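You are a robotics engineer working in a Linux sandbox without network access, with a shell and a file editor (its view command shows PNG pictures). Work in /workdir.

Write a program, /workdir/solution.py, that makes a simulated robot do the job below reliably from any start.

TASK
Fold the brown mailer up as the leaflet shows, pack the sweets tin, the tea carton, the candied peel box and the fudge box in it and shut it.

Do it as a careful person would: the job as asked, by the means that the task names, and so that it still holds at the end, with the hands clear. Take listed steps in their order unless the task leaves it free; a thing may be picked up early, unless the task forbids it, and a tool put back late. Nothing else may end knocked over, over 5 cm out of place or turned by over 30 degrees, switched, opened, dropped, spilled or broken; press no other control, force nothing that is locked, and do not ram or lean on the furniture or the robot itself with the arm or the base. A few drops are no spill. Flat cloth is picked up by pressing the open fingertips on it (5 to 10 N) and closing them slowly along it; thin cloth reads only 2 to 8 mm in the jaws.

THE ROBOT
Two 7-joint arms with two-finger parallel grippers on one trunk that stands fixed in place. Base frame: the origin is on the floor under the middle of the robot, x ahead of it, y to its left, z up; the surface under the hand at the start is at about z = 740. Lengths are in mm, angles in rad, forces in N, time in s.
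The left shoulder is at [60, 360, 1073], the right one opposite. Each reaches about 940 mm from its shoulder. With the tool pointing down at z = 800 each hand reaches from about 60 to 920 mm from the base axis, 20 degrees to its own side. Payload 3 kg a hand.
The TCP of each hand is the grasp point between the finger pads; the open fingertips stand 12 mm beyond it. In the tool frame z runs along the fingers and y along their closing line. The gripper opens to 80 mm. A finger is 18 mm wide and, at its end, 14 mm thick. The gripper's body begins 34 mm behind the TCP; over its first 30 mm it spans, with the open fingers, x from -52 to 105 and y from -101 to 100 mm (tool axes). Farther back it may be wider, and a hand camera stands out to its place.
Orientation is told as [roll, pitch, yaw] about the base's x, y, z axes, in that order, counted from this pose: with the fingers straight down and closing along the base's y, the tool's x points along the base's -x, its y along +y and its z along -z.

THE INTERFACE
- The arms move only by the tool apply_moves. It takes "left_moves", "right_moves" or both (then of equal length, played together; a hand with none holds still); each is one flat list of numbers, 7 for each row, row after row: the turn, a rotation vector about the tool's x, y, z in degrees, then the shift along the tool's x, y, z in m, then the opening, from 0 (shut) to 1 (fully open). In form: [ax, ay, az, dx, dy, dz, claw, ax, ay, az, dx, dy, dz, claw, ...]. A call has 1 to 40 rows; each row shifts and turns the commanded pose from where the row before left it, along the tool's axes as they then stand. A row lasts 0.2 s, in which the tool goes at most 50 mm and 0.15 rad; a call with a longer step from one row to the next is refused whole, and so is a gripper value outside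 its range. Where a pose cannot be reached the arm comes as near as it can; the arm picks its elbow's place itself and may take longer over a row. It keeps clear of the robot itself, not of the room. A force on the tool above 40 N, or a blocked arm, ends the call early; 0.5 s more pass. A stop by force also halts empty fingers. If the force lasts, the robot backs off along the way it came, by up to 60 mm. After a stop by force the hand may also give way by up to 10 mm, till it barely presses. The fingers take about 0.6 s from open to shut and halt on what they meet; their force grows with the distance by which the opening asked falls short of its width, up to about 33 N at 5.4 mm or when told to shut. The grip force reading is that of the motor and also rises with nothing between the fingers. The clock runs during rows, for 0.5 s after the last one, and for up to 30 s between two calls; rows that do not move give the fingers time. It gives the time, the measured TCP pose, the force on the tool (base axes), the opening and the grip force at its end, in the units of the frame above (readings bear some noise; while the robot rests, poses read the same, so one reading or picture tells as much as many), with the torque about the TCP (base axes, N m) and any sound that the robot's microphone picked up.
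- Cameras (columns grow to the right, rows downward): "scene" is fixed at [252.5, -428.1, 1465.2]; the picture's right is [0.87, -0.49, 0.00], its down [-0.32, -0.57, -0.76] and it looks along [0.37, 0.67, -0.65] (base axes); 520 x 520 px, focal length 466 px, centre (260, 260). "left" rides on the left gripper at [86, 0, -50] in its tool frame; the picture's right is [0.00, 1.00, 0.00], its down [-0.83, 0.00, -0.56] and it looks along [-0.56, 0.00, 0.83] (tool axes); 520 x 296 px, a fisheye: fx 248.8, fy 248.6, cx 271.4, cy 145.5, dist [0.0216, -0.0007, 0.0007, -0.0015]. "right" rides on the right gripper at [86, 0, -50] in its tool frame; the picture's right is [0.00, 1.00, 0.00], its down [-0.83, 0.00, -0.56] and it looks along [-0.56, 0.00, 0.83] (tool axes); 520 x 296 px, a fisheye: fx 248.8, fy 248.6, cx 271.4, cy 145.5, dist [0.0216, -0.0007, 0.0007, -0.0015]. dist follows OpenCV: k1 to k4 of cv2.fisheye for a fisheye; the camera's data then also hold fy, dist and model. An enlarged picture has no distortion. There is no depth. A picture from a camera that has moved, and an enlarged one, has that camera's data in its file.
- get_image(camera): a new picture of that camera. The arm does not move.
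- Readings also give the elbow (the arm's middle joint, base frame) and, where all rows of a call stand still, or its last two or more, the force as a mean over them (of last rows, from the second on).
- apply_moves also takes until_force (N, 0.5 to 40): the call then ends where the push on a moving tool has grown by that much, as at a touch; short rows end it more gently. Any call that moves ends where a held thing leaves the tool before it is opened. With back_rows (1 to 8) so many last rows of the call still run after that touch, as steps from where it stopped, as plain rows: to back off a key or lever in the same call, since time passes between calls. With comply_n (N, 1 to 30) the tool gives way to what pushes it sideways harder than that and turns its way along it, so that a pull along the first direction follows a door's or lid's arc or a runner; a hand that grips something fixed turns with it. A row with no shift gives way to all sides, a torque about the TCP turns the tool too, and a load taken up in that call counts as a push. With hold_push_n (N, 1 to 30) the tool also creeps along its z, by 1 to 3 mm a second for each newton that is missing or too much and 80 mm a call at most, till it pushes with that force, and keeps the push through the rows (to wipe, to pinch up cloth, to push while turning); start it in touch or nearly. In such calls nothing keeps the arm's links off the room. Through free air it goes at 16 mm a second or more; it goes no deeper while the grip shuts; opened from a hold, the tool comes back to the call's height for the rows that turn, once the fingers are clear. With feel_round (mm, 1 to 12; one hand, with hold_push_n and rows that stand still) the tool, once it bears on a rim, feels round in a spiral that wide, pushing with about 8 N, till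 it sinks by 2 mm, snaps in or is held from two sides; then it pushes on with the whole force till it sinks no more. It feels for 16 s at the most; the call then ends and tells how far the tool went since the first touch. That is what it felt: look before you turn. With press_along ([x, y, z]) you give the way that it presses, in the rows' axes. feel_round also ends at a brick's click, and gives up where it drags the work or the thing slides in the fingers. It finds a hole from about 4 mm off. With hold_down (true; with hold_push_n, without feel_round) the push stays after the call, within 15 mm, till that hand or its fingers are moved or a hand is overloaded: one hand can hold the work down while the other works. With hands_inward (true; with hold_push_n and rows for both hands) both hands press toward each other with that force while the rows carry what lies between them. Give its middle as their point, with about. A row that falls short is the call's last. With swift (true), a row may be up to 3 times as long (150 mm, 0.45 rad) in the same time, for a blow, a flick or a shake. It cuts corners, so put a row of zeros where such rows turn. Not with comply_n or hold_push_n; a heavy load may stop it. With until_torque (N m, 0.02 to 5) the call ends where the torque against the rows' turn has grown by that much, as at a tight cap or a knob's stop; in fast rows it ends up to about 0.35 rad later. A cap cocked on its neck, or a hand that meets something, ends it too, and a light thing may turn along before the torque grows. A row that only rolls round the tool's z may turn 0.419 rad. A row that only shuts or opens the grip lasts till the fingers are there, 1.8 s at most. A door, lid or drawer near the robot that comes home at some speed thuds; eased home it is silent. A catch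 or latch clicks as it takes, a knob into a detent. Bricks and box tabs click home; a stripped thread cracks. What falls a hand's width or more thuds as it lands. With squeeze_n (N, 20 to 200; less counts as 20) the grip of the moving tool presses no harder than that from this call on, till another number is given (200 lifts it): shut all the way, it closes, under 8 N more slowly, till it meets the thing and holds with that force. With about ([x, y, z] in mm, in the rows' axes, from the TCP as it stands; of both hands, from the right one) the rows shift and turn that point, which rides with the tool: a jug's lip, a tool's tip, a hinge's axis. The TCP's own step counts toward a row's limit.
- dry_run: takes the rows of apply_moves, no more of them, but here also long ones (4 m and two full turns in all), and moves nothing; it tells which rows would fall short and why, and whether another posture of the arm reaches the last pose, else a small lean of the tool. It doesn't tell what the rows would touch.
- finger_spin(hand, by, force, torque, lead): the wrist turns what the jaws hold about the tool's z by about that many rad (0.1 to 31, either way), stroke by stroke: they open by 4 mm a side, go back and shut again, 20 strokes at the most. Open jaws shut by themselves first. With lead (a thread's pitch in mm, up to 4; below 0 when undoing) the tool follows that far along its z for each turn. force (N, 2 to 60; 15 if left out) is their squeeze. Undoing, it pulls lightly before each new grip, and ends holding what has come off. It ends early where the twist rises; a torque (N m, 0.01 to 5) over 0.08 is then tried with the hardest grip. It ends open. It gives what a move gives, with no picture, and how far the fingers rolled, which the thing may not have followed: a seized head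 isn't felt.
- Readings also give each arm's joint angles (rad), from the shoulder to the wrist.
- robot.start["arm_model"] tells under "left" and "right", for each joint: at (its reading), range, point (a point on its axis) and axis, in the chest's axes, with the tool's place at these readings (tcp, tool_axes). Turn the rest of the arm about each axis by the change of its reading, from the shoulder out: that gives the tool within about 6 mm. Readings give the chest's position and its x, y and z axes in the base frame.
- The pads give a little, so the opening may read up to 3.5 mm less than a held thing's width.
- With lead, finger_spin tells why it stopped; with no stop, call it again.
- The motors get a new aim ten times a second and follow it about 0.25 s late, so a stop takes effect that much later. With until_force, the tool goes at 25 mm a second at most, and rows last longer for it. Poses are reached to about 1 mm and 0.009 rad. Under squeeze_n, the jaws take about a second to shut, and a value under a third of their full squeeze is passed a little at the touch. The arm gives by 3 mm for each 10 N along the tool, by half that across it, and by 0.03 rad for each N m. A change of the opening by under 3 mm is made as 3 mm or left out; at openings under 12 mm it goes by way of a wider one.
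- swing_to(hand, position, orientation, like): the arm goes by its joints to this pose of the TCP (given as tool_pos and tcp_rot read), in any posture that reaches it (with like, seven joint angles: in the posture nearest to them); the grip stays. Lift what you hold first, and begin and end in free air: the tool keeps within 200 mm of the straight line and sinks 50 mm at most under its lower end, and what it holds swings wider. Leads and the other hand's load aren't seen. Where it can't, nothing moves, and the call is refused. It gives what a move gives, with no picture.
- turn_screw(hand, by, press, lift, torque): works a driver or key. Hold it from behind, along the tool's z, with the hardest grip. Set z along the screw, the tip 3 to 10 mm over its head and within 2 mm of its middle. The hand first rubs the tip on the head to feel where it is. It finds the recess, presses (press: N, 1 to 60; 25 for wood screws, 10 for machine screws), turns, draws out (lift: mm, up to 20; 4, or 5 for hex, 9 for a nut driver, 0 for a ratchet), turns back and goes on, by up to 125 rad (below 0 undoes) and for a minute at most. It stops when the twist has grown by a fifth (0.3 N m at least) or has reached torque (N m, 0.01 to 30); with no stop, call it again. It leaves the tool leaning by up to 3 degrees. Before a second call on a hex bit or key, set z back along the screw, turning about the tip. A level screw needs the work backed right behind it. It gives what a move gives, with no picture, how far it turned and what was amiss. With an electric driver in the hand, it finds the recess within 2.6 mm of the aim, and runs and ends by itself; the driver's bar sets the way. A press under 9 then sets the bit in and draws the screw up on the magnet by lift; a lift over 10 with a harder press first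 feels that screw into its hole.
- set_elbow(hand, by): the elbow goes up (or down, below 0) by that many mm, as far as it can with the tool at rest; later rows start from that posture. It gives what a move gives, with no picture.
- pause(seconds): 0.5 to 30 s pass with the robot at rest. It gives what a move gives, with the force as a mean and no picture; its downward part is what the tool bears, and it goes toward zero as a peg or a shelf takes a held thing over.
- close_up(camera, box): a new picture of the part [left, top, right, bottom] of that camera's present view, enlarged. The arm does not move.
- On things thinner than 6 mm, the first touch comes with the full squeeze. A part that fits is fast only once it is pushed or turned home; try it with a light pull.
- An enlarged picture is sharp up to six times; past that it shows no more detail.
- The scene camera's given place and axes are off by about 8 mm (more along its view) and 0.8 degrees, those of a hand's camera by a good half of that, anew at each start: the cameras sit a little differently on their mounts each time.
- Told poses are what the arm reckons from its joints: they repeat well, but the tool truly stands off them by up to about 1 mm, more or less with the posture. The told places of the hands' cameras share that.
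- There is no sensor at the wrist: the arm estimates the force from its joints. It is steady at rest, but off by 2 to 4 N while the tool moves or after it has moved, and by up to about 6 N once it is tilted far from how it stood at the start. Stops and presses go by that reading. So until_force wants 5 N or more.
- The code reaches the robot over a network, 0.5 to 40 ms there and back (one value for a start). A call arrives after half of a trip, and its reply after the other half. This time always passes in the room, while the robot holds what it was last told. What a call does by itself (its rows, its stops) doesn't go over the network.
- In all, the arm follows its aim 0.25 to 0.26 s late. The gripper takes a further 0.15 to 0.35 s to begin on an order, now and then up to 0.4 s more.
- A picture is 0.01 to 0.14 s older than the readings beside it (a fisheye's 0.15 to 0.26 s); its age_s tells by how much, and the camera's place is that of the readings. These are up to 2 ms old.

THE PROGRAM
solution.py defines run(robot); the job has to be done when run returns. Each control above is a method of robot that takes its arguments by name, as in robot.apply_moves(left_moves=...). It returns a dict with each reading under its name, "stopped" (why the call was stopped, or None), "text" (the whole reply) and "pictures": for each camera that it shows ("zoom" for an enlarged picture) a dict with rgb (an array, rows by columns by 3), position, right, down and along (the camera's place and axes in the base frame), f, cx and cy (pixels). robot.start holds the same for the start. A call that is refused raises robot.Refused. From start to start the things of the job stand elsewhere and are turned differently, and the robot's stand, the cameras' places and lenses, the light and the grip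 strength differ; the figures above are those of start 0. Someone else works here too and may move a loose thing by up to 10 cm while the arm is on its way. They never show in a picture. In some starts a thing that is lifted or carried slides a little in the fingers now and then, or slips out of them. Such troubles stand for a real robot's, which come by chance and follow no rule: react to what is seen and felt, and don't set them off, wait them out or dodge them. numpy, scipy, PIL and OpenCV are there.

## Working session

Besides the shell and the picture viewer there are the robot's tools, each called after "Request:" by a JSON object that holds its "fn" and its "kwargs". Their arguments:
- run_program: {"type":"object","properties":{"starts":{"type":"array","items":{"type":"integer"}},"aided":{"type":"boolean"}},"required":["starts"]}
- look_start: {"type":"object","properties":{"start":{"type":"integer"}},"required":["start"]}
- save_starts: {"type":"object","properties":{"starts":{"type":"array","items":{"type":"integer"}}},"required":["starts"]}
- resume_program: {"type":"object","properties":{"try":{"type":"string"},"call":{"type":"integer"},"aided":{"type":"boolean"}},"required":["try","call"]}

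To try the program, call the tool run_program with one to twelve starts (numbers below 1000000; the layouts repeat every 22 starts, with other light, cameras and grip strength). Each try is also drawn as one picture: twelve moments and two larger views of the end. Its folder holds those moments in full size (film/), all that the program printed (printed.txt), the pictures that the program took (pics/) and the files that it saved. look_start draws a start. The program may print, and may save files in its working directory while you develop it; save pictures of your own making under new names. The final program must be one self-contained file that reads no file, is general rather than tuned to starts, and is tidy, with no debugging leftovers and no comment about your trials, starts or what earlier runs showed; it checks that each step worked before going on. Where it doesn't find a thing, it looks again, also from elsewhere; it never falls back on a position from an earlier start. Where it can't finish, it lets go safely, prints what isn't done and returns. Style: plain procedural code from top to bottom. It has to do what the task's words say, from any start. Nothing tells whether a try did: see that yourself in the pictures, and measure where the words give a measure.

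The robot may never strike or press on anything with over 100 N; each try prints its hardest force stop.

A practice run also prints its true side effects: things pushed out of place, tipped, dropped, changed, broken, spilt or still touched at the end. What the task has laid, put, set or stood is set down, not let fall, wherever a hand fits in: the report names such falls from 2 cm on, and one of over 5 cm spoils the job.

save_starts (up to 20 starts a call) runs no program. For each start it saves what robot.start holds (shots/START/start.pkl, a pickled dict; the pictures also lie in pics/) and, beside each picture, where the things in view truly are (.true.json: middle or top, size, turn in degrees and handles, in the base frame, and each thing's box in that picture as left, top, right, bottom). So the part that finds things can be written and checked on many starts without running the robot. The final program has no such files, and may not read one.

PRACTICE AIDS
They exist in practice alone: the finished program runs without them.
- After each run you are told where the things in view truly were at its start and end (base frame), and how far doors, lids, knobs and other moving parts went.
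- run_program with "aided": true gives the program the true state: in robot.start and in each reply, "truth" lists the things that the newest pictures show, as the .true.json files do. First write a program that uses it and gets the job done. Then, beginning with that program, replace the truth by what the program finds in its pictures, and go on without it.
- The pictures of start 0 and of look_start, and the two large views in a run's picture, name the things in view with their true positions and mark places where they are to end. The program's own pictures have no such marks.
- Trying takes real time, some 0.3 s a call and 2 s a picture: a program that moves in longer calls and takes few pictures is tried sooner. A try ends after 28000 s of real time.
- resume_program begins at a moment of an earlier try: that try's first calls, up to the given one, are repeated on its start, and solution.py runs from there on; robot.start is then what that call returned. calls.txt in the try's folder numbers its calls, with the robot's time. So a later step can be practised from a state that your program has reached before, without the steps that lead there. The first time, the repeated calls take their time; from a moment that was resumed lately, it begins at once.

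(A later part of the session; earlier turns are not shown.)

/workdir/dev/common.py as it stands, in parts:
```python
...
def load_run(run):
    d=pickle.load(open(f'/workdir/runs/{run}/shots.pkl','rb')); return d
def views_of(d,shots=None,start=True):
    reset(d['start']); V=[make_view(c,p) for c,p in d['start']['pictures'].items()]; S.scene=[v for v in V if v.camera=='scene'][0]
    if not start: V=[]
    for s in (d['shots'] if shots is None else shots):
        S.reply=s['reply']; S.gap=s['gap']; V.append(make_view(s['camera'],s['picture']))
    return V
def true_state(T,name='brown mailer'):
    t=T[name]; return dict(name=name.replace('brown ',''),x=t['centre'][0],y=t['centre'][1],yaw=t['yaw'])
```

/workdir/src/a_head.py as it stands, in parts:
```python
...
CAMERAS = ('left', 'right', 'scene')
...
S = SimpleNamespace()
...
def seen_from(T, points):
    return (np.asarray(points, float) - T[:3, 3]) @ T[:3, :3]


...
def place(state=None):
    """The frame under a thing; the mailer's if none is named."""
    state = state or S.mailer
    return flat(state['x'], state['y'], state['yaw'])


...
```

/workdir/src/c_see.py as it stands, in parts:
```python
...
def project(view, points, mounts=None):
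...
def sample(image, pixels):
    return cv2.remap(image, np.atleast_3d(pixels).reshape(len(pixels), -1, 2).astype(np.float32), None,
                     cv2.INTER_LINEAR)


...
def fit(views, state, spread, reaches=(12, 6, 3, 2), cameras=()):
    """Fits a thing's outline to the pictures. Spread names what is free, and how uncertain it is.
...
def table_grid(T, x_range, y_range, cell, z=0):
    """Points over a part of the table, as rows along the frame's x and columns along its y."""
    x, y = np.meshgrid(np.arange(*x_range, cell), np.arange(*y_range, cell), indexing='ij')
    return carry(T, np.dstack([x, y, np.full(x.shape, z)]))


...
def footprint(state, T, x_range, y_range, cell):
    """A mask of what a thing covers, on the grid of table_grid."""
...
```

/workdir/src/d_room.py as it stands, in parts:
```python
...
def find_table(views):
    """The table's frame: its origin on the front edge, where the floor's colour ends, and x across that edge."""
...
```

```bash
cd /workdir; cat dev/ops3.py dev/ops4.py dev/f6.py dev/f8.py dev/f10.py dev/f12.py
```

```text
def hgrip(h,th=90,dz=0): return wall_grip(h,SG[h]*40,th,25,42,dz)
def take_front(h,th=76):
    p=[back(h,70,hgrip(h,th)),hgrip(h,th),hgrip(h)]; stage(h,p)
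    move(**{h:p[:2]},claw=50,step=30)
    move(**{h:[p[1]]*2},claw=0); st('grip')
def side_paths(h):
    s=SG[h]
    A=lambda u,z,w=0,**k: side_pose(h,u,z,w,**k)
    def arc(th,w=0,r=126,low=10,ty=15):
        c,sn=cs(th); u=93+r*c+1.5*sn; z=1.5+r*sn
        c2,s2=cs(ty); d=14+w/2
        return (mp(s*(u+d*c2-low*s2),-8,z-d*s2-low*c2,0,0,s*ty),w)
    def Pn(u,ty,cl=0,z=37):
        c,sn=cs(ty)
        return (mp(s*(u-9*sn),-8,z-9*c,0,0,s*ty),cl)
    return A,arc,Pn
def side_wall(h,pics=True):
    H=OTHER[h]; s=SG[h]; A,arc,Pn=side_paths(h)
    hold=hgrip(H,90,-2)
    def c(tag):
        if pics: refresh()
        st(tag)
    rolled=about(hold,[-s*93,0,0],ry(-s*14))
    stage(h,[A(232,120),A(234,18,ty=15)]+[arc(t) for t in (16,32,50)]+[arc(70,44,ty=8),A(109,88,44),A(64,60,44),Pn(89,8),Pn(89,-14)])
    move(**{h:[A(232,120),A(232,120),A(234,18,ty=15)],H:[hold,rolled,rolled]},step=30); c('rolled')
    move(**{h:[A(224,20,ty=15),arc(16)],H:[rolled,hold]},step=5); c('engaged')
    move(**{h:[arc(t) for t in (24,32,40)]},step=12); st('40')
    move(**{h:[arc(50,10),arc(60,25),arc(70,44,ty=8),arc(80,44,low=25,ty=0)]},step=12); c('80')
    move(**{h:[A(109,88,44)]},step=12); c('raised')
    move(**{h:[A(98,84,44),A(89,78,44)]},step=5); c('over1')
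    move(**{h:[A(80,70,44),A(72,66,44)]},step=5); c('over2')
    move(**{h:[A(64,60,44),A(62,42,44)]},step=6); c('down')
    move(**{h:[A(67.5,27,44)]},step=6); c('down2')
    move(**{h:[Pn(84,-10,30)]*2}); st('a')
    move(**{h:[Pn(88,-10,0)]*4}); c('b')
    for ty in (8,0,-5,-10,-14):
        move(**{h:[Pn(89.5,ty)]*2}); c(f'{ty}')
    move(**{h:[Pn(89.5,-14,30)]*3}); st('open')
    move(**{h:[Pn(89.5,-5,30),A(89.5-15,90,30)]},step=20); c('away')
def right_back(h,top=95):
    x=SG[h]*30
    def P(y,z,tx=0):
        c,s=cs(tx); return mp(x,y+9*c,z-9*s,0,-tx)
    C=lambda r,th: P(*hinge_pt(1,r,th),8)
    p=[C(275,62),C(217,62),C(217,80),C(217,top),C(217,70),C(275,70)]; stage(h,p)
    move(**{h:p[:4]},claw=0,step=25); refresh(); st('pushed')
    move(**{h:p[4:]},step=25); refresh(); st('rel')
def wing_pose(h,th,r=133,x=114,lean=40):
    y,z=hinge_pt(1,r,th); return mp(SG[h]*x,y-1.5,z,SG[h]*90,0,SG[h]*lean)
def prop_lid(H):
    move(**{H:[G.cmd[H]]*2},claw=40)
    move(**{H:[(back(H,60),60),(back(H,90,wing_pose(H,90)),80),(back(H,70,wing_pose(H,76)),80),(wing_pose(H,76),80),(wing_pose(H,91),12),(wing_pose(H,91),12)]},step=30); refresh(); st('propped')
def side_finish(h):
    H=OTHER[h]; s=SG[h]; A,arc,Pn=side_paths(h)
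    def c(tag): refresh(); st(tag)
    move(**{h:[A(64,60,44)]},step=6); c('down0')
    prop_lid(H); snap(0,0,50,130)
    move(**{h:[A(62,42,44)]},step=6); c('down')
    move(**{h:[A(67.5,27,44)]},step=6); c('down2')
    move(**{h:[Pn(84,-10,30)]*2}); st('a')
    move(**{h:[Pn(88,-10,0)]*4}); c('b')
    for ty in (8,0,-5,-10,-14):
        move(**{h:[Pn(89.5,ty)]*2}); c(f'{ty}')
    move(**{h:[Pn(89.5,-14,30)]*3}); st('open')
    move(**{h:[Pn(89.5,-5,30),A(89.5-15,90,30)]},step=20); c('away')
    move(**{H:[(G.cmd[H],50),(back(H,70),50)],h:mp(s*150,-8,200)},step=25); c('free'); snap(0,0,50,100)
def front_ear_path(h,top=140):
    s=SG[h]
    def P(al):
        w=np.interp(al,(0,70),(0.1,80))
        return (ear_touch(s,-1,al,np.interp(al,(-45,20,90,top),(86,90,88,84)),np.interp(al,(20,60),(45,42)),30,90,10,10,w),w)
    return [(back(h,70,P(-48)[0]),0),P(-48)],[P(a) for a in np.linspace(-30,top,11)],[P(a) for a in np.linspace(top-15,70,4)]+[back(h,70,P(70)[0])]
def crease(h='right',top=58):
    H=OTHER[h]
    hold=lambda dz,dy=0: press_pose(H,SG[H]*55,137,dz,dy,18)
    move(**{H:[hold(100),hold(5)]},claw=80,step=40)
    move(**{H:[hold(-5,-2)]},step=3); st('press')
    f=lambda th: about(fgrip(h,np.interp(th,(0,40,60),(90,76,74))),[0,59,1.5],rx(-th))
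    move(**{h:[f(t) for t in np.linspace(10,top,6)]},step=15); st('raised')
    G.r=G.robot.pause(seconds=3)
    move(**{h:[f(t) for t in np.linspace(top-10,0,6)]},step=15); st('lowered')
    let_go(h)
    move(**{h:[flap_hold(h,110),flap_hold(h,5)]},step=35)
    move(**{h:flap_hold(h,-5)},step=3); st('hold2')
    move(**{H:[hold(3),press_pose(H,-60,120,50,0,18),press_pose(H,-60,120,130,0,5)]},step=15); refresh(); st('free')
def tgrip(h,th=90,dz=0,pitch=0,lean=25,r=212):
    y,z=hinge_pt(1,r,th); c,s=cs(th)
    return mp(SG[h]*42,y-1.5*s,z+dz,SG[h]*90,th-90+pitch,SG[h]*lean)
def take_tuck(h,th=72):
    p=[back(h,60,tgrip(h,th,0,90-th-8)),tgrip(h,th,0,90-th-8),tgrip(h,th),tgrip(h)]; stage(h,p)
    move(**{h:p[:2]},claw=70,step=30)
    move(**{h:[(tgrip(h,90,0,0),6),(tgrip(h,90,0,0),0),(tgrip(h,90,0,0),0),(tgrip(h,90,0,0),0)]},step=20); refresh(); st('tuck')
def side_wall(h,pics=True):
    H=OTHER[h]; s=SG[h]; A,arc,Pn=side_paths(h)
    hold=tgrip(H)
    def c(tag):
        if pics: refresh()
        st(tag)
    rolled=about(hold,[-s*93,0,0],ry(-s*14))
    stage(h,[A(232,120),A(234,18,ty=15)]+[arc(t) for t in (16,32,50)]+[arc(70,44,ty=8),A(109,88,44),A(64,60,44),Pn(89,8),Pn(89,-14)])
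    move(**{h:[A(232,120),A(232,120),A(234,18,ty=15)],H:[hold,rolled,rolled]},step=30); c('rolled'); snap(0,0,100,130)
    move(**{h:[A(224,20,ty=15),arc(16)],H:[rolled,hold]},step=5); c('engaged')
    move(**{h:[arc(t) for t in (24,32,40)]},step=12); st('40')
    move(**{h:[arc(50,10),arc(60,25),arc(70,44,ty=8),arc(80,44,low=25,ty=0)]},step=12); c('80')
    move(**{h:[A(109,88,44)]},step=12); c('raised')
    move(**{h:[A(98,84,44),A(89,78,44)]},step=5); c('over1')
    move(**{h:[A(80,70,44),A(72,66,44)]},step=5); c('over2'); snap(0,0,100,130)
    move(**{h:[A(64,60,44),A(62,42,44)]},step=6); c('down')
    move(**{h:[A(67.5,27,44)]},step=6); c('down2')
    move(**{h:[Pn(84,-10,30)]*2}); st('a')
    move(**{h:[Pn(88,-10,0)]*4}); c('b')
    for ty in (8,0,-5,-10,-14):
        move(**{h:[Pn(89.5,ty)]*2}); c(f'{ty}')
    move(**{h:[Pn(89.5,-14,30)]*3}); st('open')
    move(**{h:[Pn(89.5,-5,30),A(89.5-15,90,30)]},step=20); c('away'); snap(0,0,100,130)
def hand_over(h):
    """h takes the tuck from the other hand"""
    H=OTHER[h]; p=[back(h,70,tgrip(h)),tgrip(h)]
    stage(h,p+[about(tgrip(h),[SG[h]*93,0,0],ry(SG[h]*18))])
    move(**{h:p},claw=40,step=30)
    move(**{h:[p[1]]*2},claw=0)
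    move(**{H:[G.cmd[H]]*2},claw=40)
    move(**{H:[back(H,70),shift(back(H,70),SG[H]*80,-40,0)]},step=35); refresh(); st('handed')
def side_wall(h,pics=True):
    H=OTHER[h]; s=SG[h]; A,arc,Pn=side_paths(h)
    hold=tgrip(H)
    def c(tag):
        if pics: refresh()
        st(tag)
    def face(u,z,w=0,low=22,ty=15):
        c2,s2=cs(ty); d=14+w/2
        return (mp(s*(u+d*c2-low*s2),-8,z-d*s2-low*c2,0,0,s*ty),w)
    roll=lambda a: about(hold,[-s*93,0,0],ry(-s*a))
    stage(h,[face(228,170),face(222,90),arc(42),arc(70,44,ty=8),A(109,88,44),A(64,60,44),Pn(89,8),Pn(89,-8)])
    move(**{h:[face(228,170),face(222,90)],H:[roll(18),roll(18)]},step=25); c('rolled'); snap(0,0,100,130)
    move(**{h:[face(207,90)]},step=8); c('touch')
    move(**{h:[face(199,88),face(186,86)],H:[roll(9),hold]},step=10); c('engaged')
    move(**{h:[arc(50,10,low=16),arc(60,25),arc(70,44,ty=8),arc(80,44,low=25,ty=0)]},step=12); c('80')
    move(**{h:[A(109,88,44)]},step=12); c('raised')
    move(**{h:[A(98,84,44),A(89,78,44),A(80,70,44),A(72,66,44)]},step=6); c('over2'); snap(0,0,100,130)
    move(**{h:[A(64,60,44),A(62,42,44),A(67.5,27,44)]},step=8); c('down2')
    move(**{h:[Pn(84,-10,30)]*2+[Pn(88,-10,0)]*4}); c('b')
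    for ty in (8,0,-5,-10):
        move(**{h:[Pn(89.5,ty)]*2}); c(f'{ty}')
    move(**{h:[Pn(89.5,-10,30)]*3}); st('open')
    move(**{h:[Pn(89.5,-5,30),A(89.5-15,90,30)]},step=20); c('away'); snap(0,0,100,130)
ITEMS={'tea carton':(76,46,20),'sweets tin':(70,46,20),'candied peel box':(76,44,19),'fudge box':(72,44,20)}
LEAN=16
def item_grip(I,name):
    """I: item frame (origin under its middle, y along it)"""
    R=rx(LEAN)@rz(90)@R0
    return I@T_of(R,np.array([0,0,ITEMS[name][2]-10])-12*R[:,2])
def pack(name,k,h='left'):
    t=truth(name); c=t['centre']; s=1 if k%2==0 else -1; w=ITEMS[name][1]
    floor=3+20*(k//2)
    slot=lambda z,ty=-7*s,x=34*s,y=3: item_grip(G.B@T_of(ry(ty),[x,y,z]),name)
    low=floor+(6.5 if k<2 else 3.5)
    best=None
    for a in (90,-90):
        I=T_of(rz(t['yaw']+a),[c[0],c[1],740]); g=lambda dz: item_grip(T_of(np.eye(3),[0,0,dz])@I,name)
        p=np.linalg.inv(G.B)@I[:,3]
        via=[slot(45,0,-270,min(p[1],100))] if p[1]>20 else []
        path=[g(80),g(0),g(45)]+via+[slot(50,0,-230,0),slot(85,0,-150,0),slot(85),slot(low)]
        C=best_postures(h,path)
        print(name,a,C and round(C[0][0],1))
        if C and (best is None or C[0][0]<best[0]): best=(C[0][0],path)
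    path=best[1]; stage(h,path)
    move(**{h:path[:2]},claw=w+22,step=25)
    move(**{h:[path[1]]*2},claw=0); st('grip')
    move(**{h:path[2:-1]},step=35); st('over')
    move(**{h:[slot(low+15)]},step=25)
    move(**{h:[slot(low)]},step=6); st('low')
    move(**{h:[slot(low)]*2},claw=w+5); st('open')
    move(**{h:[slot(90),slot(100,0,-200,-10)]},step=30); refresh()
    t=truth(name); print(name,t and ((np.linalg.inv(G.B)@(t['centre']+[1]))[:3],t['yaw']-byaw(),t['tilt'])); st('out')
def cgrip(h,dz=0,x=-15,lean=8,be=0):
    T=mp(SG[h]*x,60.3,212+dz,SG[h]*90,0,SG[h]*lean)
    return about(T,[0,60.3,179.5+dz],rx(be))
def hold_tuck(h,extra=(),**k):
    p=[back(h,70,cgrip(h,**k)),cgrip(h,**k)]; stage(h,p+list(extra))
    move(**{h:p},claw=50,step=30)
    move(**{h:[p[1]]*2},claw=0)
    move(**{h:cgrip(h,-2.5,**k)}); st('held')
def wing_path(h,top=165):
    s=SG[h]; W=lambda x,pad,w: (mp(s*x,pad+w/2,135,s*90,0,s*60),w)
    def P(al):
        c,sn=cs(al); r=np.interp(al,(90,120),(43,48))
        return W(82+r*c+1.5*sn+4.5,60-r*sn+1.5*c+np.interp(al,(75,105),(14,0)),55)
    def Q(th,gap=0):
        c,sn=cs(180-th); w=1.5+23.5*sn/c+1.5/c
        return W(63,61.5-w,w+gap)
    return [W(190,100,55),W(130,90,55)],[P(a) for a in range(0,121,15)],[Q(130,6),Q(145,1),Q(155),Q(top),Q(top),Q(top)],[Q(130,10),P(120),P(100),P(80),W(150,25,55)]
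def wing(h,top=165):
    p=wing_path(h,top); stage(h,sum(p,[]))
    move(**{h:p[0]},step=30); st('w0')
    move(**{h:p[1][:4]},step=10); refresh(); st('w45'); snap(0,30,130,100)
    move(**{h:p[1][4:]},step=10); refresh(); st('w120'); snap(0,30,130,100)
    move(**{h:p[2]},step=8); refresh(); st('wtop')
    G.r=G.robot.pause(seconds=4)
    move(**{h:p[3]},step=15); refresh(); st('wrel'); snap(0,30,130,100)
def release(h,w=50):
    move(**{h:[G.cmd[h]]*2},claw=w)
    move(**{h:back(h,70)},step=35)
def straddle(h,la,be,d,l,gap=0):
    c,s=cs(la); e=np.array([-s,c]); n=np.array([-c,-s]); cb,sb=cs(be); Hh=np.array([60,64.5])+115*e
    Cf=Hh+d*(cb*e+sb*n)+1.5*(sb*e-cb*n); Cr=Hh-l*e-(1.5+gap)*n; v=Cr-Cf; m=(Cf+Cr)/2
    return mp(0,m[0],m[1],SG[h]*90,np.degrees(np.arctan2(v[1],v[0]))),np.linalg.norm(v)
def shut_path(h):
    def cap(be):
        c,s=cs(be); pad=60-57*s+7; w=64-pad
        return mp(0,pad+w/2,181+57*c,SG[h]*90),w
    def rear(y,z,tx,w):
        c,s=cs(tx); return mp(0,y-w/2*c,z-w/2*s,SG[h]*90,tx),w
    S=lambda *a: straddle(h,*a)
    def top(la,l,tx,w):
        c,s=cs(la); return rear(60-(115-l)*s+1.5*c,64.5+(115-l)*c+1.5*s,tx,w)
    return [(up_(cap(45)[0],50),cap(45)[1]),cap(45)],[cap(b) for b in (60,75,90)]+[S(0,102,46,9,2),S(0,112,40,14,0)],[S(10,112,40,18),S(25,112,38,25),S(40,112,36,31)],[S(52,112,34,35),S(60,112,32,38)],[S(66,112,30,40),S(70,110,27,40)],[top(74,38,18,55),top(80,32,10,70),top(86,25,3,80),top(90,22,0,80),top(91.5,22,0,80)]
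def up_(T,z): return shift(T,0,0,z)
def shut(h):
    p=shut_path(h); stage(h,sum(p,[]))
    move(**{h:p[0]},step=30); st('c0')
    for i,q in enumerate(p[1:]):
        move(**{h:q},step=8,turn=0.08); refresh(); st(f'c{i+1}'); snap(0,0,90,100)
    move(**{h:up(h,80)},step=25); G.r=G.robot.pause(seconds=5); refresh(); st('done'); snap(0,0,40,70)
def pack(name,k,h='left'):
    t=truth(name) or [u for u in G.tr if u['name']==name][0]; s=1 if k%2==0 else -1; w=ITEMS[name][1]
    floor=3+20*(k//2)
    slot=lambda z,ty=-7*s,x=34*s,y=3: item_grip(G.B@T_of(ry(ty),[x,y,z]),name)
    low=floor+(6.5 if k<2 else 3.5)
    def plan(t,a):
        c=t['centre']
        I=T_of(rz(t['yaw']+a),[c[0],c[1],740]); g=lambda dz: item_grip(T_of(np.eye(3),[0,0,dz])@I,name)
        p=np.linalg.inv(G.B)@I[:,3]
        via=[slot(45,0,-270,min(p[1],100))] if p[1]>20 else []
        return [g(80),g(0),g(45)]+via+[slot(50,0,-230,0),slot(85,0,-150,0),slot(85),slot(low)]
    best=None
    for a in (90,-90):
        path=plan(t,a)
        C=best_postures(h,path)
        if C and (best is None or C[0][0]<best[0]): best=(C[0][0],path,a)
    path=best[1]; stage(h,path)
    refresh(); t2=truth(name)
    if not t2: G.r['truth']=G.robot.get_image(camera=h)['truth']; t2=truth(name)
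    print(t['centre'],t['yaw'],t2['centre'],t2['yaw'])
    t2['yaw']=t['yaw']+(t2['yaw']-t['yaw']+90)%180-90
    path=plan(t2,best[2])
    move(**{h:path[:2]},claw=w+22,step=25)
    move(**{h:[path[1]]*2},claw=0); st('grip')
    move(**{h:path[2:-1]},step=35); st('over')
    move(**{h:[slot(low+15)]},step=25)
    move(**{h:[slot(low)]},step=6); st('low')
    move(**{h:[slot(low)]*2},claw=w+5); st('open')
    move(**{h:[slot(90),slot(100,0,-200,-10)]},step=30); refresh()
    t=truth(name); print(name,t and ((np.linalg.inv(G.B)@(t['centre']+[1]))[:3],t['yaw']-byaw(),t['tilt'])); st('out')
def main(robot):
    refresh(); trueB(); st('start'); G.tr=G.r['truth']
    for k,n in enumerate(('candied peel box','sweets tin','fudge box','tea carton')):
        if k==0: continue
        pack(n,k); snap(0,0,30,80)
exec(open('/workdir/dev/f6.py').read().split('def main')[0])
def drag_out(name,h='left'):
    t=truth(name); L,w,hh=ITEMS[name]; a=(t['yaw']+90)%180-90; c=t['centre']
    I=T_of(rz(a),[c[0]+2.5,c[1],740])
    def P(u,z,roll,dy=0,pad=40):
        """pad of the +x finger at u,z"""
        R=ry(roll)@rx(20)@rz(90)@R0
        return T_of(np.eye(3),[0,dy,0])@I@T_of(R,np.array([u,0,z])-pad*ry(roll)[:,0]-12*R[:,2])
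    path=[P(L/2+6,70,10),P(L/2+6,10,10),P(L/2-2,10,10),P(L/2-0.5,10,0)]
    stage(h,path+[P(L/2,12,0,-70)])
    move(**{h:path[:1]},claw=80); refresh()
    move(**{h:path[1:2]},step=20); st('side')
    move(**{h:path[2:]},step=8); st('straddle')
    move(**{h:[path[-1]]*2},claw=0); st('grip')
    move(**{h:[P(L/2-0.5,12,0),P(L/2-0.5,12,0,-70),P(L/2-0.5,10.5,0,-70)]},step=20); st('out')
    move(**{h:[G.cmd[h]]*2},claw=80)
    move(**{h:[up(h,70)]},step=30); refresh(); print(truth(name))
def main(robot):
    refresh(); trueB(); st('start'); G.tr=G.r['truth']
    pack('fudge box',2); snap(0,0,30,80)
    drag_out('tea carton')
    pack('tea carton',3); snap(0,0,30,80)
def twist_tuck(h,top=92):
    g=lambda be,dz=-2.5: cgrip(h,dz,be=be)
    move(**{h:[g(b) for b in (15,30,45)]},step=20,turn=0.12); refresh(); st('t45')
    move(**{h:[g(b) for b in (60,75,top)]},step=20,turn=0.12); refresh(); st('ttop'); snap(0,0,130,120)
    G.r=G.robot.pause(seconds=4)
    move(**{h:[g(75),g(55,0)]},step=20,turn=0.12); refresh(); st('tback')
    release(h,40); refresh(); st('trel'); snap(0,0,130,120)
def main(robot):
    refresh(); trueB(); st('start')
    hold_tuck('right',[cgrip('right',be=b) for b in (30,60,92)]+[back('right',70,cgrip('right',be=55))])
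    wing('left')
    move(left=shift(G.cmd['left'],-60,0,100)); refresh(); st('free')
    twist_tuck('right')
def stop_pose(h,y,z=35,x=70):
    R=rz(SG[h]*135)@rx(35)@rz(90)@R0
    return G.B@T_of(R,np.array([SG[h]*x,y,z])-12*R[:,2])
def main(robot):
    setB(505,127,-92); h='right'; H='left'
    p=list(shut_path(h)); G.cmd[h]=p[2][-1][0]; G.claw[h]=p[2][-1][1]/80
    q=[stop_pose(H,110,150,130),stop_pose(H,95),stop_pose(H,75)]
    move(left=shift(G.cmd[H],20,0,60)); stage(H,q)
    move(left=q[:2],claw=0,step=30); move(left=q[2],step=5); refresh(); st('stop'); snap(0,0,90,100)
    S=lambda *a: straddle(h,*a)
    p[3]=[S(52,114,34,35),S(60,114,32,38)]
    for i,q in enumerate(p[3:]):
        move(**{h:q},step=8,turn=0.08); refresh(); st(f'c{i+3}'); snap(0,0,90,100)
    move(right=up(h,100),left=[stop_pose(H,100),stop_pose(H,110,150,130)],step=25); refresh(); st('free'); G.r=G.robot.pause(seconds=10); refresh(); st('done'); snap(0,0,40,70)
```

```bash
cd /workdir; cat dev/tail0.py dev/m1.py dev/common.py dev/fake.py dev/v5.py; cat dev/lib0.py
```

```text
# ---- development only
import pickle, time, traceback
np.set_printoptions(precision=1, suppress=True, linewidth=200)
class Spy:
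    def __init__(s, robot):
        s.r = robot; s.start = robot.start; s.Refused = robot.Refused; s.truth = {}; s.n = 0; s.shots = []; s.note(robot.start)
    def note(s, r):
        for t in r.get('truth', []): s.truth[t['name']] = t
    def __getattr__(s, name):
        def call(**kw):
            s.n += 1
            try: r = getattr(s.r, name)(**kw)
            except s.Refused as e: print('REFUSED', name, e); raise
            s.note(r)
            ex = [l for l in r['text'].split('\n') if l and not l.startswith(('clock', 'left_', 'right_', 'chest', 'left joints', 'right joints', 'stops so far', 'hardest'))]
            if ex and name in ('apply_moves', 'swing_to', 'pause'): print('   NOTE', s.n, name, [e[:150] for e in ex])
            if name in ('get_image', 'close_up'):
                s.shots.append(dict(n=s.n, camera=kw['camera'], picture=list(r['pictures'].values())[0], truth=r.get('truth'), reply={k: v for k, v in S.reply.items() if k not in ('pictures', 'text', 'truth')}, gap=dict(S.gap), mailer=dict(getattr(S, 'mailer', {})), tag=getattr(S, 'tag', ''), mounts=dict(S.mounts)))
            open('log.txt', 'a').write(f'{s.n} {name} ' + repr({k: v for k, v in r.items() if k not in ('pictures', 'truth', 'text')}) + '\n')
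            return r
        return call
def run(robot):
    spy = Spy(robot); t0 = time.time()
    try: main(spy)
    except Exception: traceback.print_exc(); print(traceback.format_exc())
    pickle.dump(dict(start=robot.start, shots=spy.shots, truth=spy.truth), open('shots.pkl', 'wb'))
    print('real', round(time.time() - t0), 'cpu', round(time.process_time()), 'clock', S.reply['clock'], 'began', time.strftime('%H:%M:%S', time.gmtime(t0)))
def main(robot):
    begin(robot)
    views = survey()
    S.mailer, n, q = fit(views, S.mailer, dict(x=10, y=10, yaw=3), (8, 5, 3, 2, 2), CAMERAS)
    print(S.mailer, n, q, S.mounts)
import sys,pickle,json,glob,time,os; sys.path.insert(0,'/workdir/dev')
for f in sorted(glob.glob('/workdir/src/[a-y]_*.py')): exec(compile(open(f).read(),f,'exec'))
from PIL import Image
np.set_printoptions(precision=1,suppress=True,linewidth=200)
def things(i):
    return {t['name']:t for f in glob.glob(f'/workdir/shots/{i}/pics/*.true.json') for t in json.load(open(f))['things']}
def draw(v,state,k=2,im=None):
    if im is None: im=cv2.resize(v.picture['rgb'],None,fx=k,fy=k,interpolation=cv2.INTER_CUBIC); im[cv2.resize(v.usable,None,fx=k,fy=k)<0.5]//=2
    e=rim(v,state)
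    for p,f,s in zip(e.pixels,e.free,e.step):
        if f or s: cv2.circle(im,tuple(np.round((p+0.5)*k-0.5).astype(int).tolist()),1,(255,0,0) if f else (0,0,255),-1)
    return im
def reset(s):
    S.cast={}; S.mounts={c:np.zeros(6) for c in('left','right','scene')}; S.gap={'left':80,'right':80}; S.reply=s; S.layers={}; load_arms(s); S.aim={h:measured(h) for h in HANDS}
def save(ims,n,name='pics/a.png'):
    ims=list(ims); H=max(i.shape[0] for i in ims); W=max(i.shape[1] for i in ims)
    ims=[np.pad(i,((0,H-i.shape[0]),(0,W-i.shape[1]),(0,0))) for i in ims]
    while len(ims)%n: ims.append(np.zeros_like(ims[0]))
    Image.fromarray(np.vstack([np.hstack(ims[i:i+n]) for i in range(0,len(ims),n)])).save('/workdir/'+name)
def ortho(v,T,xr,yr,cell,z=0):
    p=project(v,table_grid(T,xr,yr,cell,z)); return (cv2.remap(v.picture['rgb'],p.astype('f4'),None,cv2.INTER_LINEAR)*(0.4+0.6*(sample(v.usable,p)>0.9)[...,None])).astype('u1')
def load_run(run):
    d=pickle.load(open(f'/workdir/runs/{run}/shots.pkl','rb')); return d
def views_of(d,shots=None,start=True):
    reset(d['start']); V=[make_view(c,p) for c,p in d['start']['pictures'].items()]; S.scene=[v for v in V if v.camera=='scene'][0]
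    if not start: V=[]
    for s in (d['shots'] if shots is None else shots):
        S.reply=s['reply']; S.gap=s['gap']; V.append(make_view(s['camera'],s['picture']))
    return V
def true_state(T,name='brown mailer'):
    t=T[name]; return dict(name=name.replace('brown ',''),x=t['centre'][0],y=t['centre'][1],yaw=t['yaw'])
# a stand-in robot for checking that the code runs: perfect motion, start pictures only
exec(open('/workdir/dev/common.py').read())
class Fake:
    class Refused(Exception): pass
    def __init__(s,i): s.start=pickle.load(open(f'/workdir/shots/{i}/start.pkl','rb')); s.r=dict(s.start); s.T=None
    def put(s,h,q,T):
        s.r[h+'_joint angles']=list(q); s.r[h+'_tool_pos']=T[:3,3].copy(); s.r[h+'_tcp_rot']=Rotation.from_matrix(T[:3,:3]@DOWN).as_euler('xyz')
    def swing_to(s,hand,position,orientation,like):
        T=frame(Rotation.from_euler('xyz',orientation).as_matrix()@DOWN,position); s.put(hand,like,T); print('  swing',hand,np.array(position),np.round(like,1)); return dict(s.r)
    def apply_moves(s,**k):
        for h in HANDS:
            if h+'_moves' in k:
                T=frame(Rotation.from_euler('xyz',s.r[h+'_tcp_rot']).as_matrix()@DOWN,s.r[h+'_tool_pos']); q=np.array([s.r[h+'_joint angles']])
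                for r in np.reshape(k[h+'_moves'],(-1,7)):
                    T=T@frame(Rotation.from_rotvec(r[:3],degrees=True).as_matrix(),r[3:6]*1000); q=follow(h,q,T)[0]
                s.put(h,q[0],T)
        return dict(s.r)
    def pause(s,seconds): return dict(s.r)
    def get_image(s,camera): return dict(pictures={camera:s.start['pictures'][camera]})
    def close_up(s,camera,box): return dict(pictures={'zoom':s.start['pictures'][camera]})
if __name__=='__main__':
  for i in (4,11,12,16,7,3):
    t0=time.time(); print(i); begin(Fake(i)); survey(); print(time.time()-t0)
exec(open('/workdir/dev/common.py').read())
ims=[]
for i in (1,3,7,11,12,13,16,2):
    d=load_run(f'072_start{i}'); V=views_of(d); T=true_state(d['truth'])
    S.mailer,n,q=fit(V,T,dict(x=10,y=10,yaw=3),(12,8,5,3,2),CAMERAS)
    S.table=find_table(V); c=seen_from(S.table,place()[:3,3]); first=c[1]+250
    L=wall_lines(V,first); tot=L.sum(0); k=np.argmax(tot); rest=tot.copy(); rest[max(0,k-10):k+10]=0
    print(i,S.table[:2,3],f'{np.degrees(np.arctan2(S.table[1,0],S.table[0,0])):.1f}',c[:2],'wall',round(first+2*k),first+2*L.argmax(1),f'{1000*tot[k]:.1f} {1000*rest.max():.1f} at {first+2*rest.argmax():.0f}')
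    xr,yr,cell=(-50,700),(c[1]-550,c[1]+550),3
    P=table_grid(S.table,xr,yr,cell)
    O=np.array([ortho(v,S.table,xr,yr,cell) for v in V]).astype(float); sh=np.array([sample(v.usable,project(v,P))>0.9 for v in V])
    O[~sh]=np.nan; med=np.nan_to_num(np.nanmedian(O,0)).astype('u1')
    H=np.array([sample(v.hue,project(v,P)) for v in V]); H[~sh]=np.nan
    H=np.nanmedian(H,0)-TABLE_HUE
    hv=np.nan_to_num(np.clip(128+np.dstack([H[...,0],0*H[...,0],H[...,1]])*600,0,255)).astype('u1')
    ims+=[med,hv]
save(ims,4)
import numpy as np, time, pickle
from scipy.spatial.transform import Rotation as Rot
from PIL import Image
np.set_printoptions(precision=1, suppress=True, linewidth=200)
R0 = np.diag([-1., 1., -1.])
class S: pass
class Abort(Exception): pass
G = S()
def T_of(R, p):
    T = np.eye(4); T[:3,:3] = R; T[:3,3] = p; return T
def meas(h, r=None):
    r = r or G.r
    return T_of(Rot.from_euler('xyz', r[h+'_tcp_rot']).as_matrix() @ R0, r[h+'_tool_pos'])
def init(robot):
    G.robot = robot; G.r = robot.start
    G.cmd = {h: meas(h) for h in ('left','right')}
    G.claw = {h: float(np.clip(G.r[h+'_opening']/80,0,1)) for h in ('left','right')}
def rz(d): return Rot.from_euler('z', d, degrees=True).as_matrix()
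def ry(d): return Rot.from_euler('y', d, degrees=True).as_matrix()
def rx(d): return Rot.from_euler('x', d, degrees=True).as_matrix()
def interp(A, B, t):
    rv = Rot.from_matrix(A[:3,:3].T @ B[:3,:3]).as_rotvec()
    return T_of(A[:3,:3] @ Rot.from_rotvec(rv*t).as_matrix(), A[:3,3]*(1-t)+B[:3,3]*t)
def nsteps(A, B, step, turn=0.14):
    a = np.linalg.norm(Rot.from_matrix(A[:3,:3].T @ B[:3,:3]).as_rotvec())
    return max(1, int(np.ceil(max(np.linalg.norm(A[:3,3]-B[:3,3])/step, a/turn)-1e-6)))
def row(A, B, claw):
    D = np.linalg.inv(A) @ B
    return list(np.degrees(Rot.from_matrix(D[:3,:3]).as_rotvec())) + list(D[:3,3]/1000) + [float(claw)]
def move(step=40, claw=None, turn=0.14, **kw):
    """left=[T or (T,claw mm),...]"""
    paths = {h: kw.pop(h) for h in ('left','right') if h in kw}
    paths = {h: (p if isinstance(p, list) else [p]) for h, p in paths.items()}
    if claw is not None:
        for h in paths: G.claw[h] = (claw[h] if isinstance(claw, dict) else claw)/80
    n = max(len(p) for p in paths.values())
    seq = {h: [(G.cmd[h], G.claw[h])] for h in paths}
    for i in range(n):
        goal = {}
        for h in paths:
            g = paths[h][min(i,len(paths[h])-1)]
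            goal[h] = (g[0], g[1]/80) if isinstance(g, tuple) else (g, seq[h][-1][1])
        k = max(nsteps(seq[h][-1][0], goal[h][0], step, turn) for h in paths)
        for h in paths:
            A,c = seq[h][-1]
            seq[h] += [(interp(A, goal[h][0], (j+1)/k), float(np.clip(c+(goal[h][1]-c)*(j+1)/k,0,1))) for j in range(k)]
    m = len(next(iter(seq.values())))-1
    for a in range(0, m, 40):
        b = min(m, a+40)
        args = {h+'_moves': [float(v) for j in range(a,b) for v in row(seq[h][j][0], seq[h][j+1][0], seq[h][j+1][1])] for h in paths}
        G.r = G.robot.apply_moves(**args, **kw); G.n+=1
        for h in paths: G.cmd[h], G.claw[h] = seq[h][b]
        open('log.txt','a').write(repr({k:v for k,v in G.r.items() if k not in('pictures','truth','text')})+'\n')
        ex=[l for l in G.r['text'].split('\n') if l and not l.startswith(('clock','left_','right_','chest','left joints','right joints','stops so far'))]
        if ex and not G.r['stopped']: print('   NOTE', ex)
        if G.r['stopped']:
            print('STOPPED', G.r['stopped'], ex)
            for h in G.cmd: G.cmd[h] = meas(h)
            if 'limit' in G.r['stopped'] or 'block' in G.r['stopped']: st('fail'); raise Abort()
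            break
        for h in paths:
            e = meas(h)[:3,3]-G.cmd[h][:3,3]
            if np.linalg.norm(e) > 6+0.7*np.linalg.norm(G.r[h+'_force']):
                print('SHORT', h, e); st('fail'); raise Abort()
    return G.r
G.n=0
def truth(name, r=None):
    for t in (r or G.r).get('truth', []):
        if t['name'] == name: return t
def angles(r=None):
    return {t['name'][13:]: t['now'] for t in (r or G.r).get('truth', []) if 'now' in t and t['name'].startswith('brown')}
def show(tag=''):
    r = G.r
    s = f"[{tag}] t={r['clock']}"
    for h in ('left','right'):
        s += f" | {h[0]} err {meas(h)[:3,3]-G.cmd[h][:3,3]} F {np.array(r[h+'_force'])} o {r[h+'_opening']}"
    print(s)
def mp(x, y, z, yaw=0, tx=0, ty=0):
    """fingertip middle at box-frame x,y,z; yaw 0 = camera toward -y of box, fingers closing along box x"""
    R = rx(tx) @ ry(ty) @ rz(yaw+90) @ R0
    return G.B @ T_of(R, np.array([x,y,z]) - 12*R[:,2])
def tip(h):
    return (np.linalg.inv(G.B) @ meas(h) @ [0,0,12,1])[:3]
def st(tag='', keys=None):
    r = G.r; s = f"[{tag}] t={r['clock']}"
    for h in ('left','right'):
        if tip(h)[2]<230 or h in getattr(G,'show',()): s += f" |{h[0]} {tip(h)} F{np.round(G.B[:3,:3].T@np.array(r[h+'_force'])).astype(int)} o{r[h+'_opening']:.1f}/{r[h+'_gripper_force']:.0f}"
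    a = angles(); a.update(derived())
    s += ' '+' '.join(f"{''.join(w[0] for w in k.split())}={v:.0f}" for k,v in a.items() if abs(v)>0.4)
    m = truth('brown mailer')
    if m: s += f" M{(np.linalg.inv(G.B)@(m['centre']+[1]))[:3]} {m['yaw']:.0f}/{m['tilt']}"
    print(s)
def setB(x,y,yaw): G.B = T_of(rz(yaw), [x,y,740])
def proj(c,P):
    d=np.array(P)-np.array(c['position']); return c['f']*(d@c['right'])/(d@c['along'])+c['cx'], c['f']*(d@c['down'])/(d@c['along'])+c['cy']
G.ims=[]
def snap(x=0,y=0,z=30,w=90):
    sc = G.sc; u,v = proj(sc,(G.B@[x,y,z,1])[:3])
    u=np.clip(u,w,520-w); v=np.clip(v,w,520-w)
    G.ims.append(G.robot.close_up(camera='scene', box=[int(u-w),int(v-w),int(u+w),int(v+w)])['pictures']['zoom']['rgb'])
def sheet(name="sheet.png", n=3):
    ims=list(G.ims)
    while len(ims)%n: ims.append(np.zeros_like(ims[0]))
    Image.fromarray(np.vstack([np.hstack(ims[i:i+n]) for i in range(0,len(ims),n)])).save(name)
def cs(a): return np.cos(np.radians(a)), np.sin(np.radians(a))
def dry(**paths):
    args={}
    for h,p in paths.items():
        seq=[G.cmd[h]]+(p if isinstance(p,list) else [p])
        args[h+'_moves']=[float(v) for j in range(len(seq)-1) for v in row(seq[j],seq[j+1],G.claw[h])]
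    return G.robot.dry_run(**args)

def run(robot):
    init(robot); load_model(robot.start.get('arm_model') or pickle.load(open('/workdir/shots/4/start.pkl','rb'))['arm_model']); G.sc=robot.start['pictures'].get('scene') or robot.get_image(camera='scene')['pictures']['scene']
    try: main(robot)
    except Abort: print('aborted')
    if G.ims: sheet()
def trueB():
    m=truth('brown mailer'); yaw=m['yaw']; c=np.array(m['centre'][:2])
    setB(c[0],c[1],yaw)
def derived():
    out={}; Bi=np.linalg.inv(G.B); a=angles()
    for nm,d,ks in (('back wall',1,('right back ear','left back ear')),('front wall',-1,('right front ear','left front ear'))):
        for k in ks:
            t=truth('brown mailer '+k)
            if t and nm not in a:
                ax=Bi[:3,:3]@t['axis']; ax=ax*np.sign(ax[2]+1e-3*d*ax[1]); out[nm]=np.degrees(np.arctan2(ax[2],d*ax[1]))
    return out
```

View /workdir/start0/pics/000_scene.png

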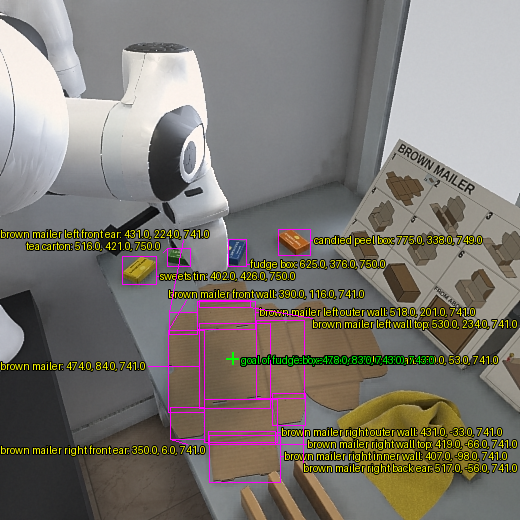

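```bash
cd /workdir; time python3 dev/v5.py
```

```text
1 [322.5   0. ] 0.0 [113.  129.6] wall 548 [545.6 549.6 547.6 427.6 553.6 415.6 379.6 403.6] 131.9 79.2 at 428
3 [325.5   2.8] 0.5 [158.3 253.1] wall 691 [543.1 565.1 691.1 565.1 691.1 567.1 503.1 503.1] 73.0 72.0 at 567
7 [424.5   0. ] 0.0 [246.5 104.3] wall 544 [540.3 546.3 542.3 540.3 544.3 364.3 354.3 440.3] 127.9 80.4 at 432
11 [271.5   0. ] 0.0 [101.3 152.3] wall 544 [886.3 440.3 544.3 546.3 556.3 454.3 402.3 516.3] 76.4 45.9 at 440
12 [ 334.9 -329.1] -44.5 [165.7 142.5] wall 591 [590.5 492.5 590.5 522.5 590.5 438.5 392.5 414.5] 97.4 55.0 at 523
13 [226.5   0. ] 0.0 [215.3 171.1] wall 593 [593.1 455.1 591.1 593.1 595.1 431.1 421.1 421.1] 122.7 52.4 at 487
16 [ 339.2 -333.3] -44.5 [189.2 165.4] wall 491 [487.4 467.4 641.4 641.4 467.4 443.4 415.4 415.4] 53.9 52.6 at 641
2 [424.5   0. ] 0.0 [140.  153.5] wall 594 [591.5 417.5 595.5 593.5 601.5 425.5 403.5 489.5] 92.4 85.1 at 416/workdir/dev/v5.py:12: RuntimeWarning: All-NaN slice encountered
  O[~sh]=np.nan; med=np.nan_to_num(np.nanmedian(O,0)).astype('u1')
/workdir/dev/v5.py:14: RuntimeWarning: All-NaN slice encountered
  H=np.nanmedian(H,0)-TABLE_HUE

real	0m10.769s
user	0m9.829s
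sys	0m0.289s
```

View /workdir/pics/a.png

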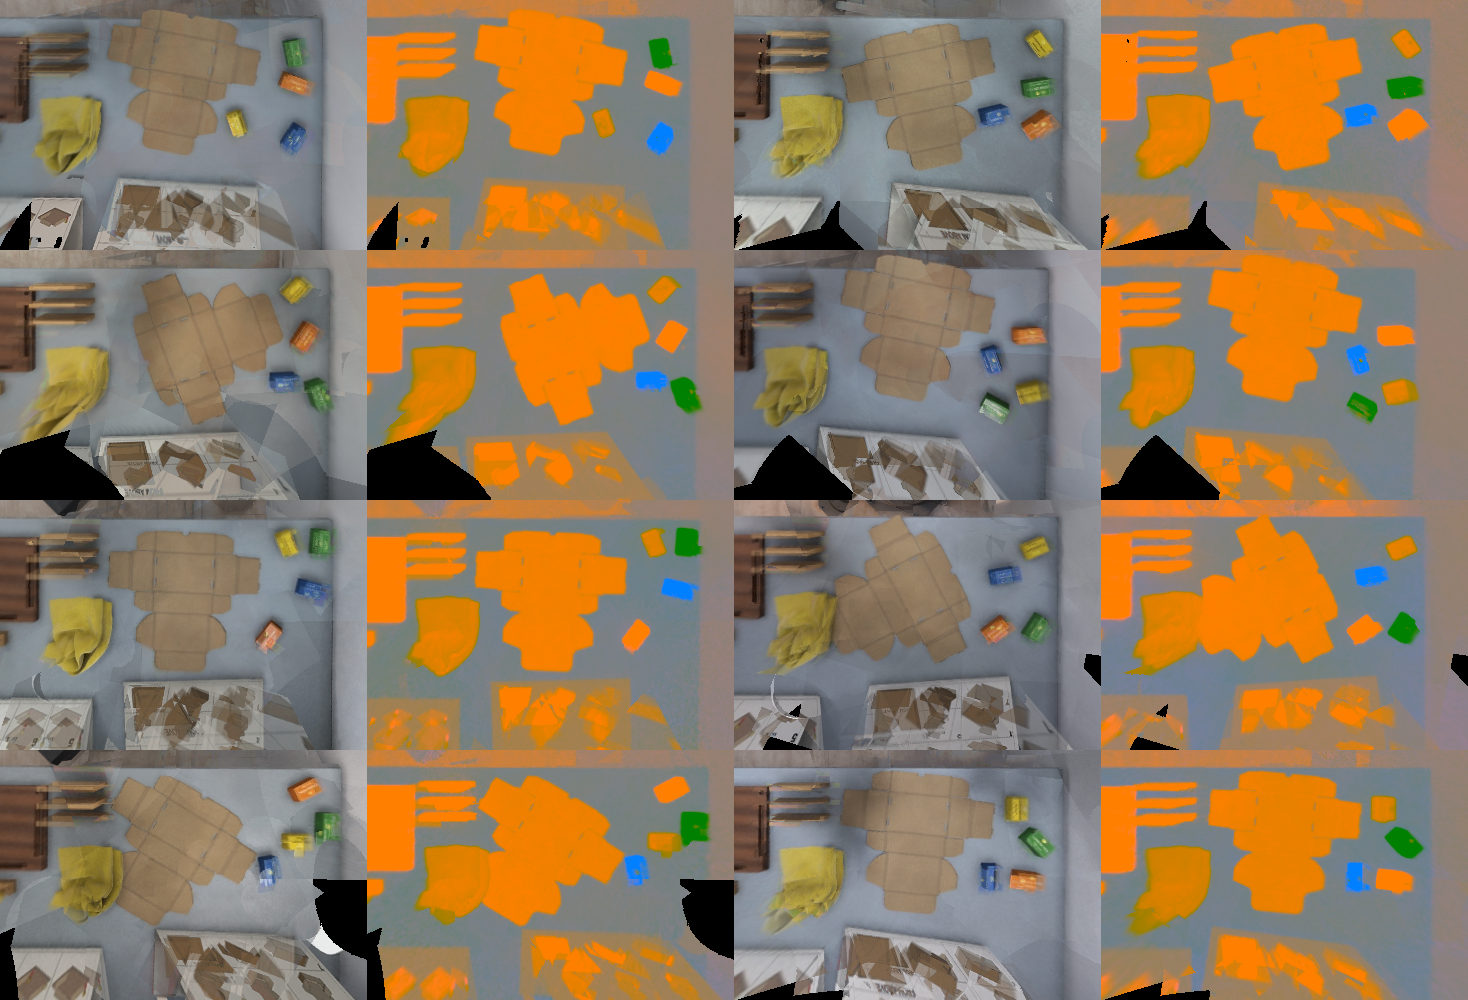

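```bash
cd /workdir; cat > dev/v6.py <<'E'
exec(open('/workdir/dev/common.py').read())
import warnings; warnings.simplefilter('ignore')
for i in (1,3,7,11,12,13,16,2):
    d=load_run(f'072_start{i}'); V=views_of(d); T=true_state(d['truth'])
    S.mailer,n,q=fit(V,T,dict(x=10,y=10,yaw=3),(12,8,5,3,2),CAMERAS)
    S.table=find_table(V)
    xr,yr,cell=(-300,800),(-600,900),4
    P=table_grid(S.table,xr,yr,cell)
    m=footprint(S.mailer,S.table,xr,yr,cell); dist=ndimage.distance_transform_edt(m==0)*cell
    u=seen_from(S.table,P)[...,0]
    ring=(dist>15)&(dist<90)&(u>20)
    H=[];o=[]
    for v in V:
        p=project(v,P); sh=sample(v.usable,p)>0.9; h=sample(v.hue,p); off=np.median(h[ring&sh&(np.abs(h).max(2)<0.15)],0); o.append(v.camera[0]+str(np.round(100*off).astype(int)))
        h=h-off; h[~sh]=np.nan; H.append(h)
    print(i,' '.join(o))
    H=np.nanmedian(H,0)
    c=seen_from(S.table,place()[:3,3])
    prof=np.nanmedian(H[80:190],0)
    j=int((c[1]+300+600)/4)
    print('   ',j*4-600,np.round(100*(prof[j:j+70:3,0]-prof[j:j+70:3,1])))
E
python3 dev/v6.py
```

```text
1 s[-5  2] r[-4  2] l[-5  3] l[-6  3] r[-5  3] l[-5  3] r[-4  2] s[-5  2]
    428 [-2. -2. -2. -2. -2. -2. -2. -2. -2. -2.  2.  4.  5.  5.  5.  6.  5.  6.  6.  6.  6.  6.  6.  6.]
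3 s[-7  4] r[-4  2] l[-5  3] l[-5  3] r[-4  2] l[-5  3] r[-4  2] s[-6  3]
    552 [-1. -0.  0.  1.  4. 18. 24.  4.  0. -1. -1. -0.  5.  6.  7.  7.  7.  7.  7.  7.  7.  8.  8.  8.]
7 s[-5  3] r[-4  3] l[-6  4] l[-6  3] r[-4  2] l[-6  3] r[-4  2] s[-5  2]
    404 [-0. -1. -0. -0. -1. -0.  0. -1. -1. -1. -2. -1.  4.  6.  7.  7.  7.  7.  7.  7.  7.  7.  7.  7.]
11 s[-7  5] r[-6  4] l[-6  4] l[-6  3] r[-6  4] l[-6  3] r[-5  4] s[-6  5]
    452 [-0.  0. -0. -0. -0. -1. -1. -0.  5.  7.  8.  8.  8.  8.  8.  8.  8.  8.  8.  8.  8.  8.  8.  8.]
12 s[-5  3] r[-7  5] l[-5  4] l[-6  3] r[-7  5] l[-6  4] r[-6  4] s[-5  3]
    440 [-1. -1. -2. -2. -2. -2. -2. -2. -2. -2. -2. -2. -1.  4.  5.  5.  5.  5.  5.  5.  6.  6.  6.  6.]
13 s[-6  2] r[-6  5] l[-6  3] l[-5  3] r[-5  3] l[-6  3] r[-6  4] s[-6  2]
    468 [-3. -3. -4. -4. -4. -4. -5. -5. -5. -5. -3.  2.  4.  5.  6.  6.  6.  6.  6.  6.  6.  7.  7.  7.]
16 s[-5  3] r[-5  3] l[-5  3] l[-6  3] r[-5  2] l[-5  3] r[-5  3] s[-5  3]
    464 [-0.  0.  0.  0.  0.  0. -0. -0.  0. -1. -1. -1. -1. -2. -1.  3.  5.  6.  6.  6.  6.  6.  6.  6.]
2 s[-6  4] r[-7  6] l[-6  3] l[-6  3] r[-7  6] l[-6  3] r[-6  6] s[-6  4]
    452 [ 1.  1.  1.  3. -1. -1. -1. -1. -1. -1. -2. -2.  3.  5.  6.  6.  6.  7.  7.  7.  7.  7.  7.  7.]
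```

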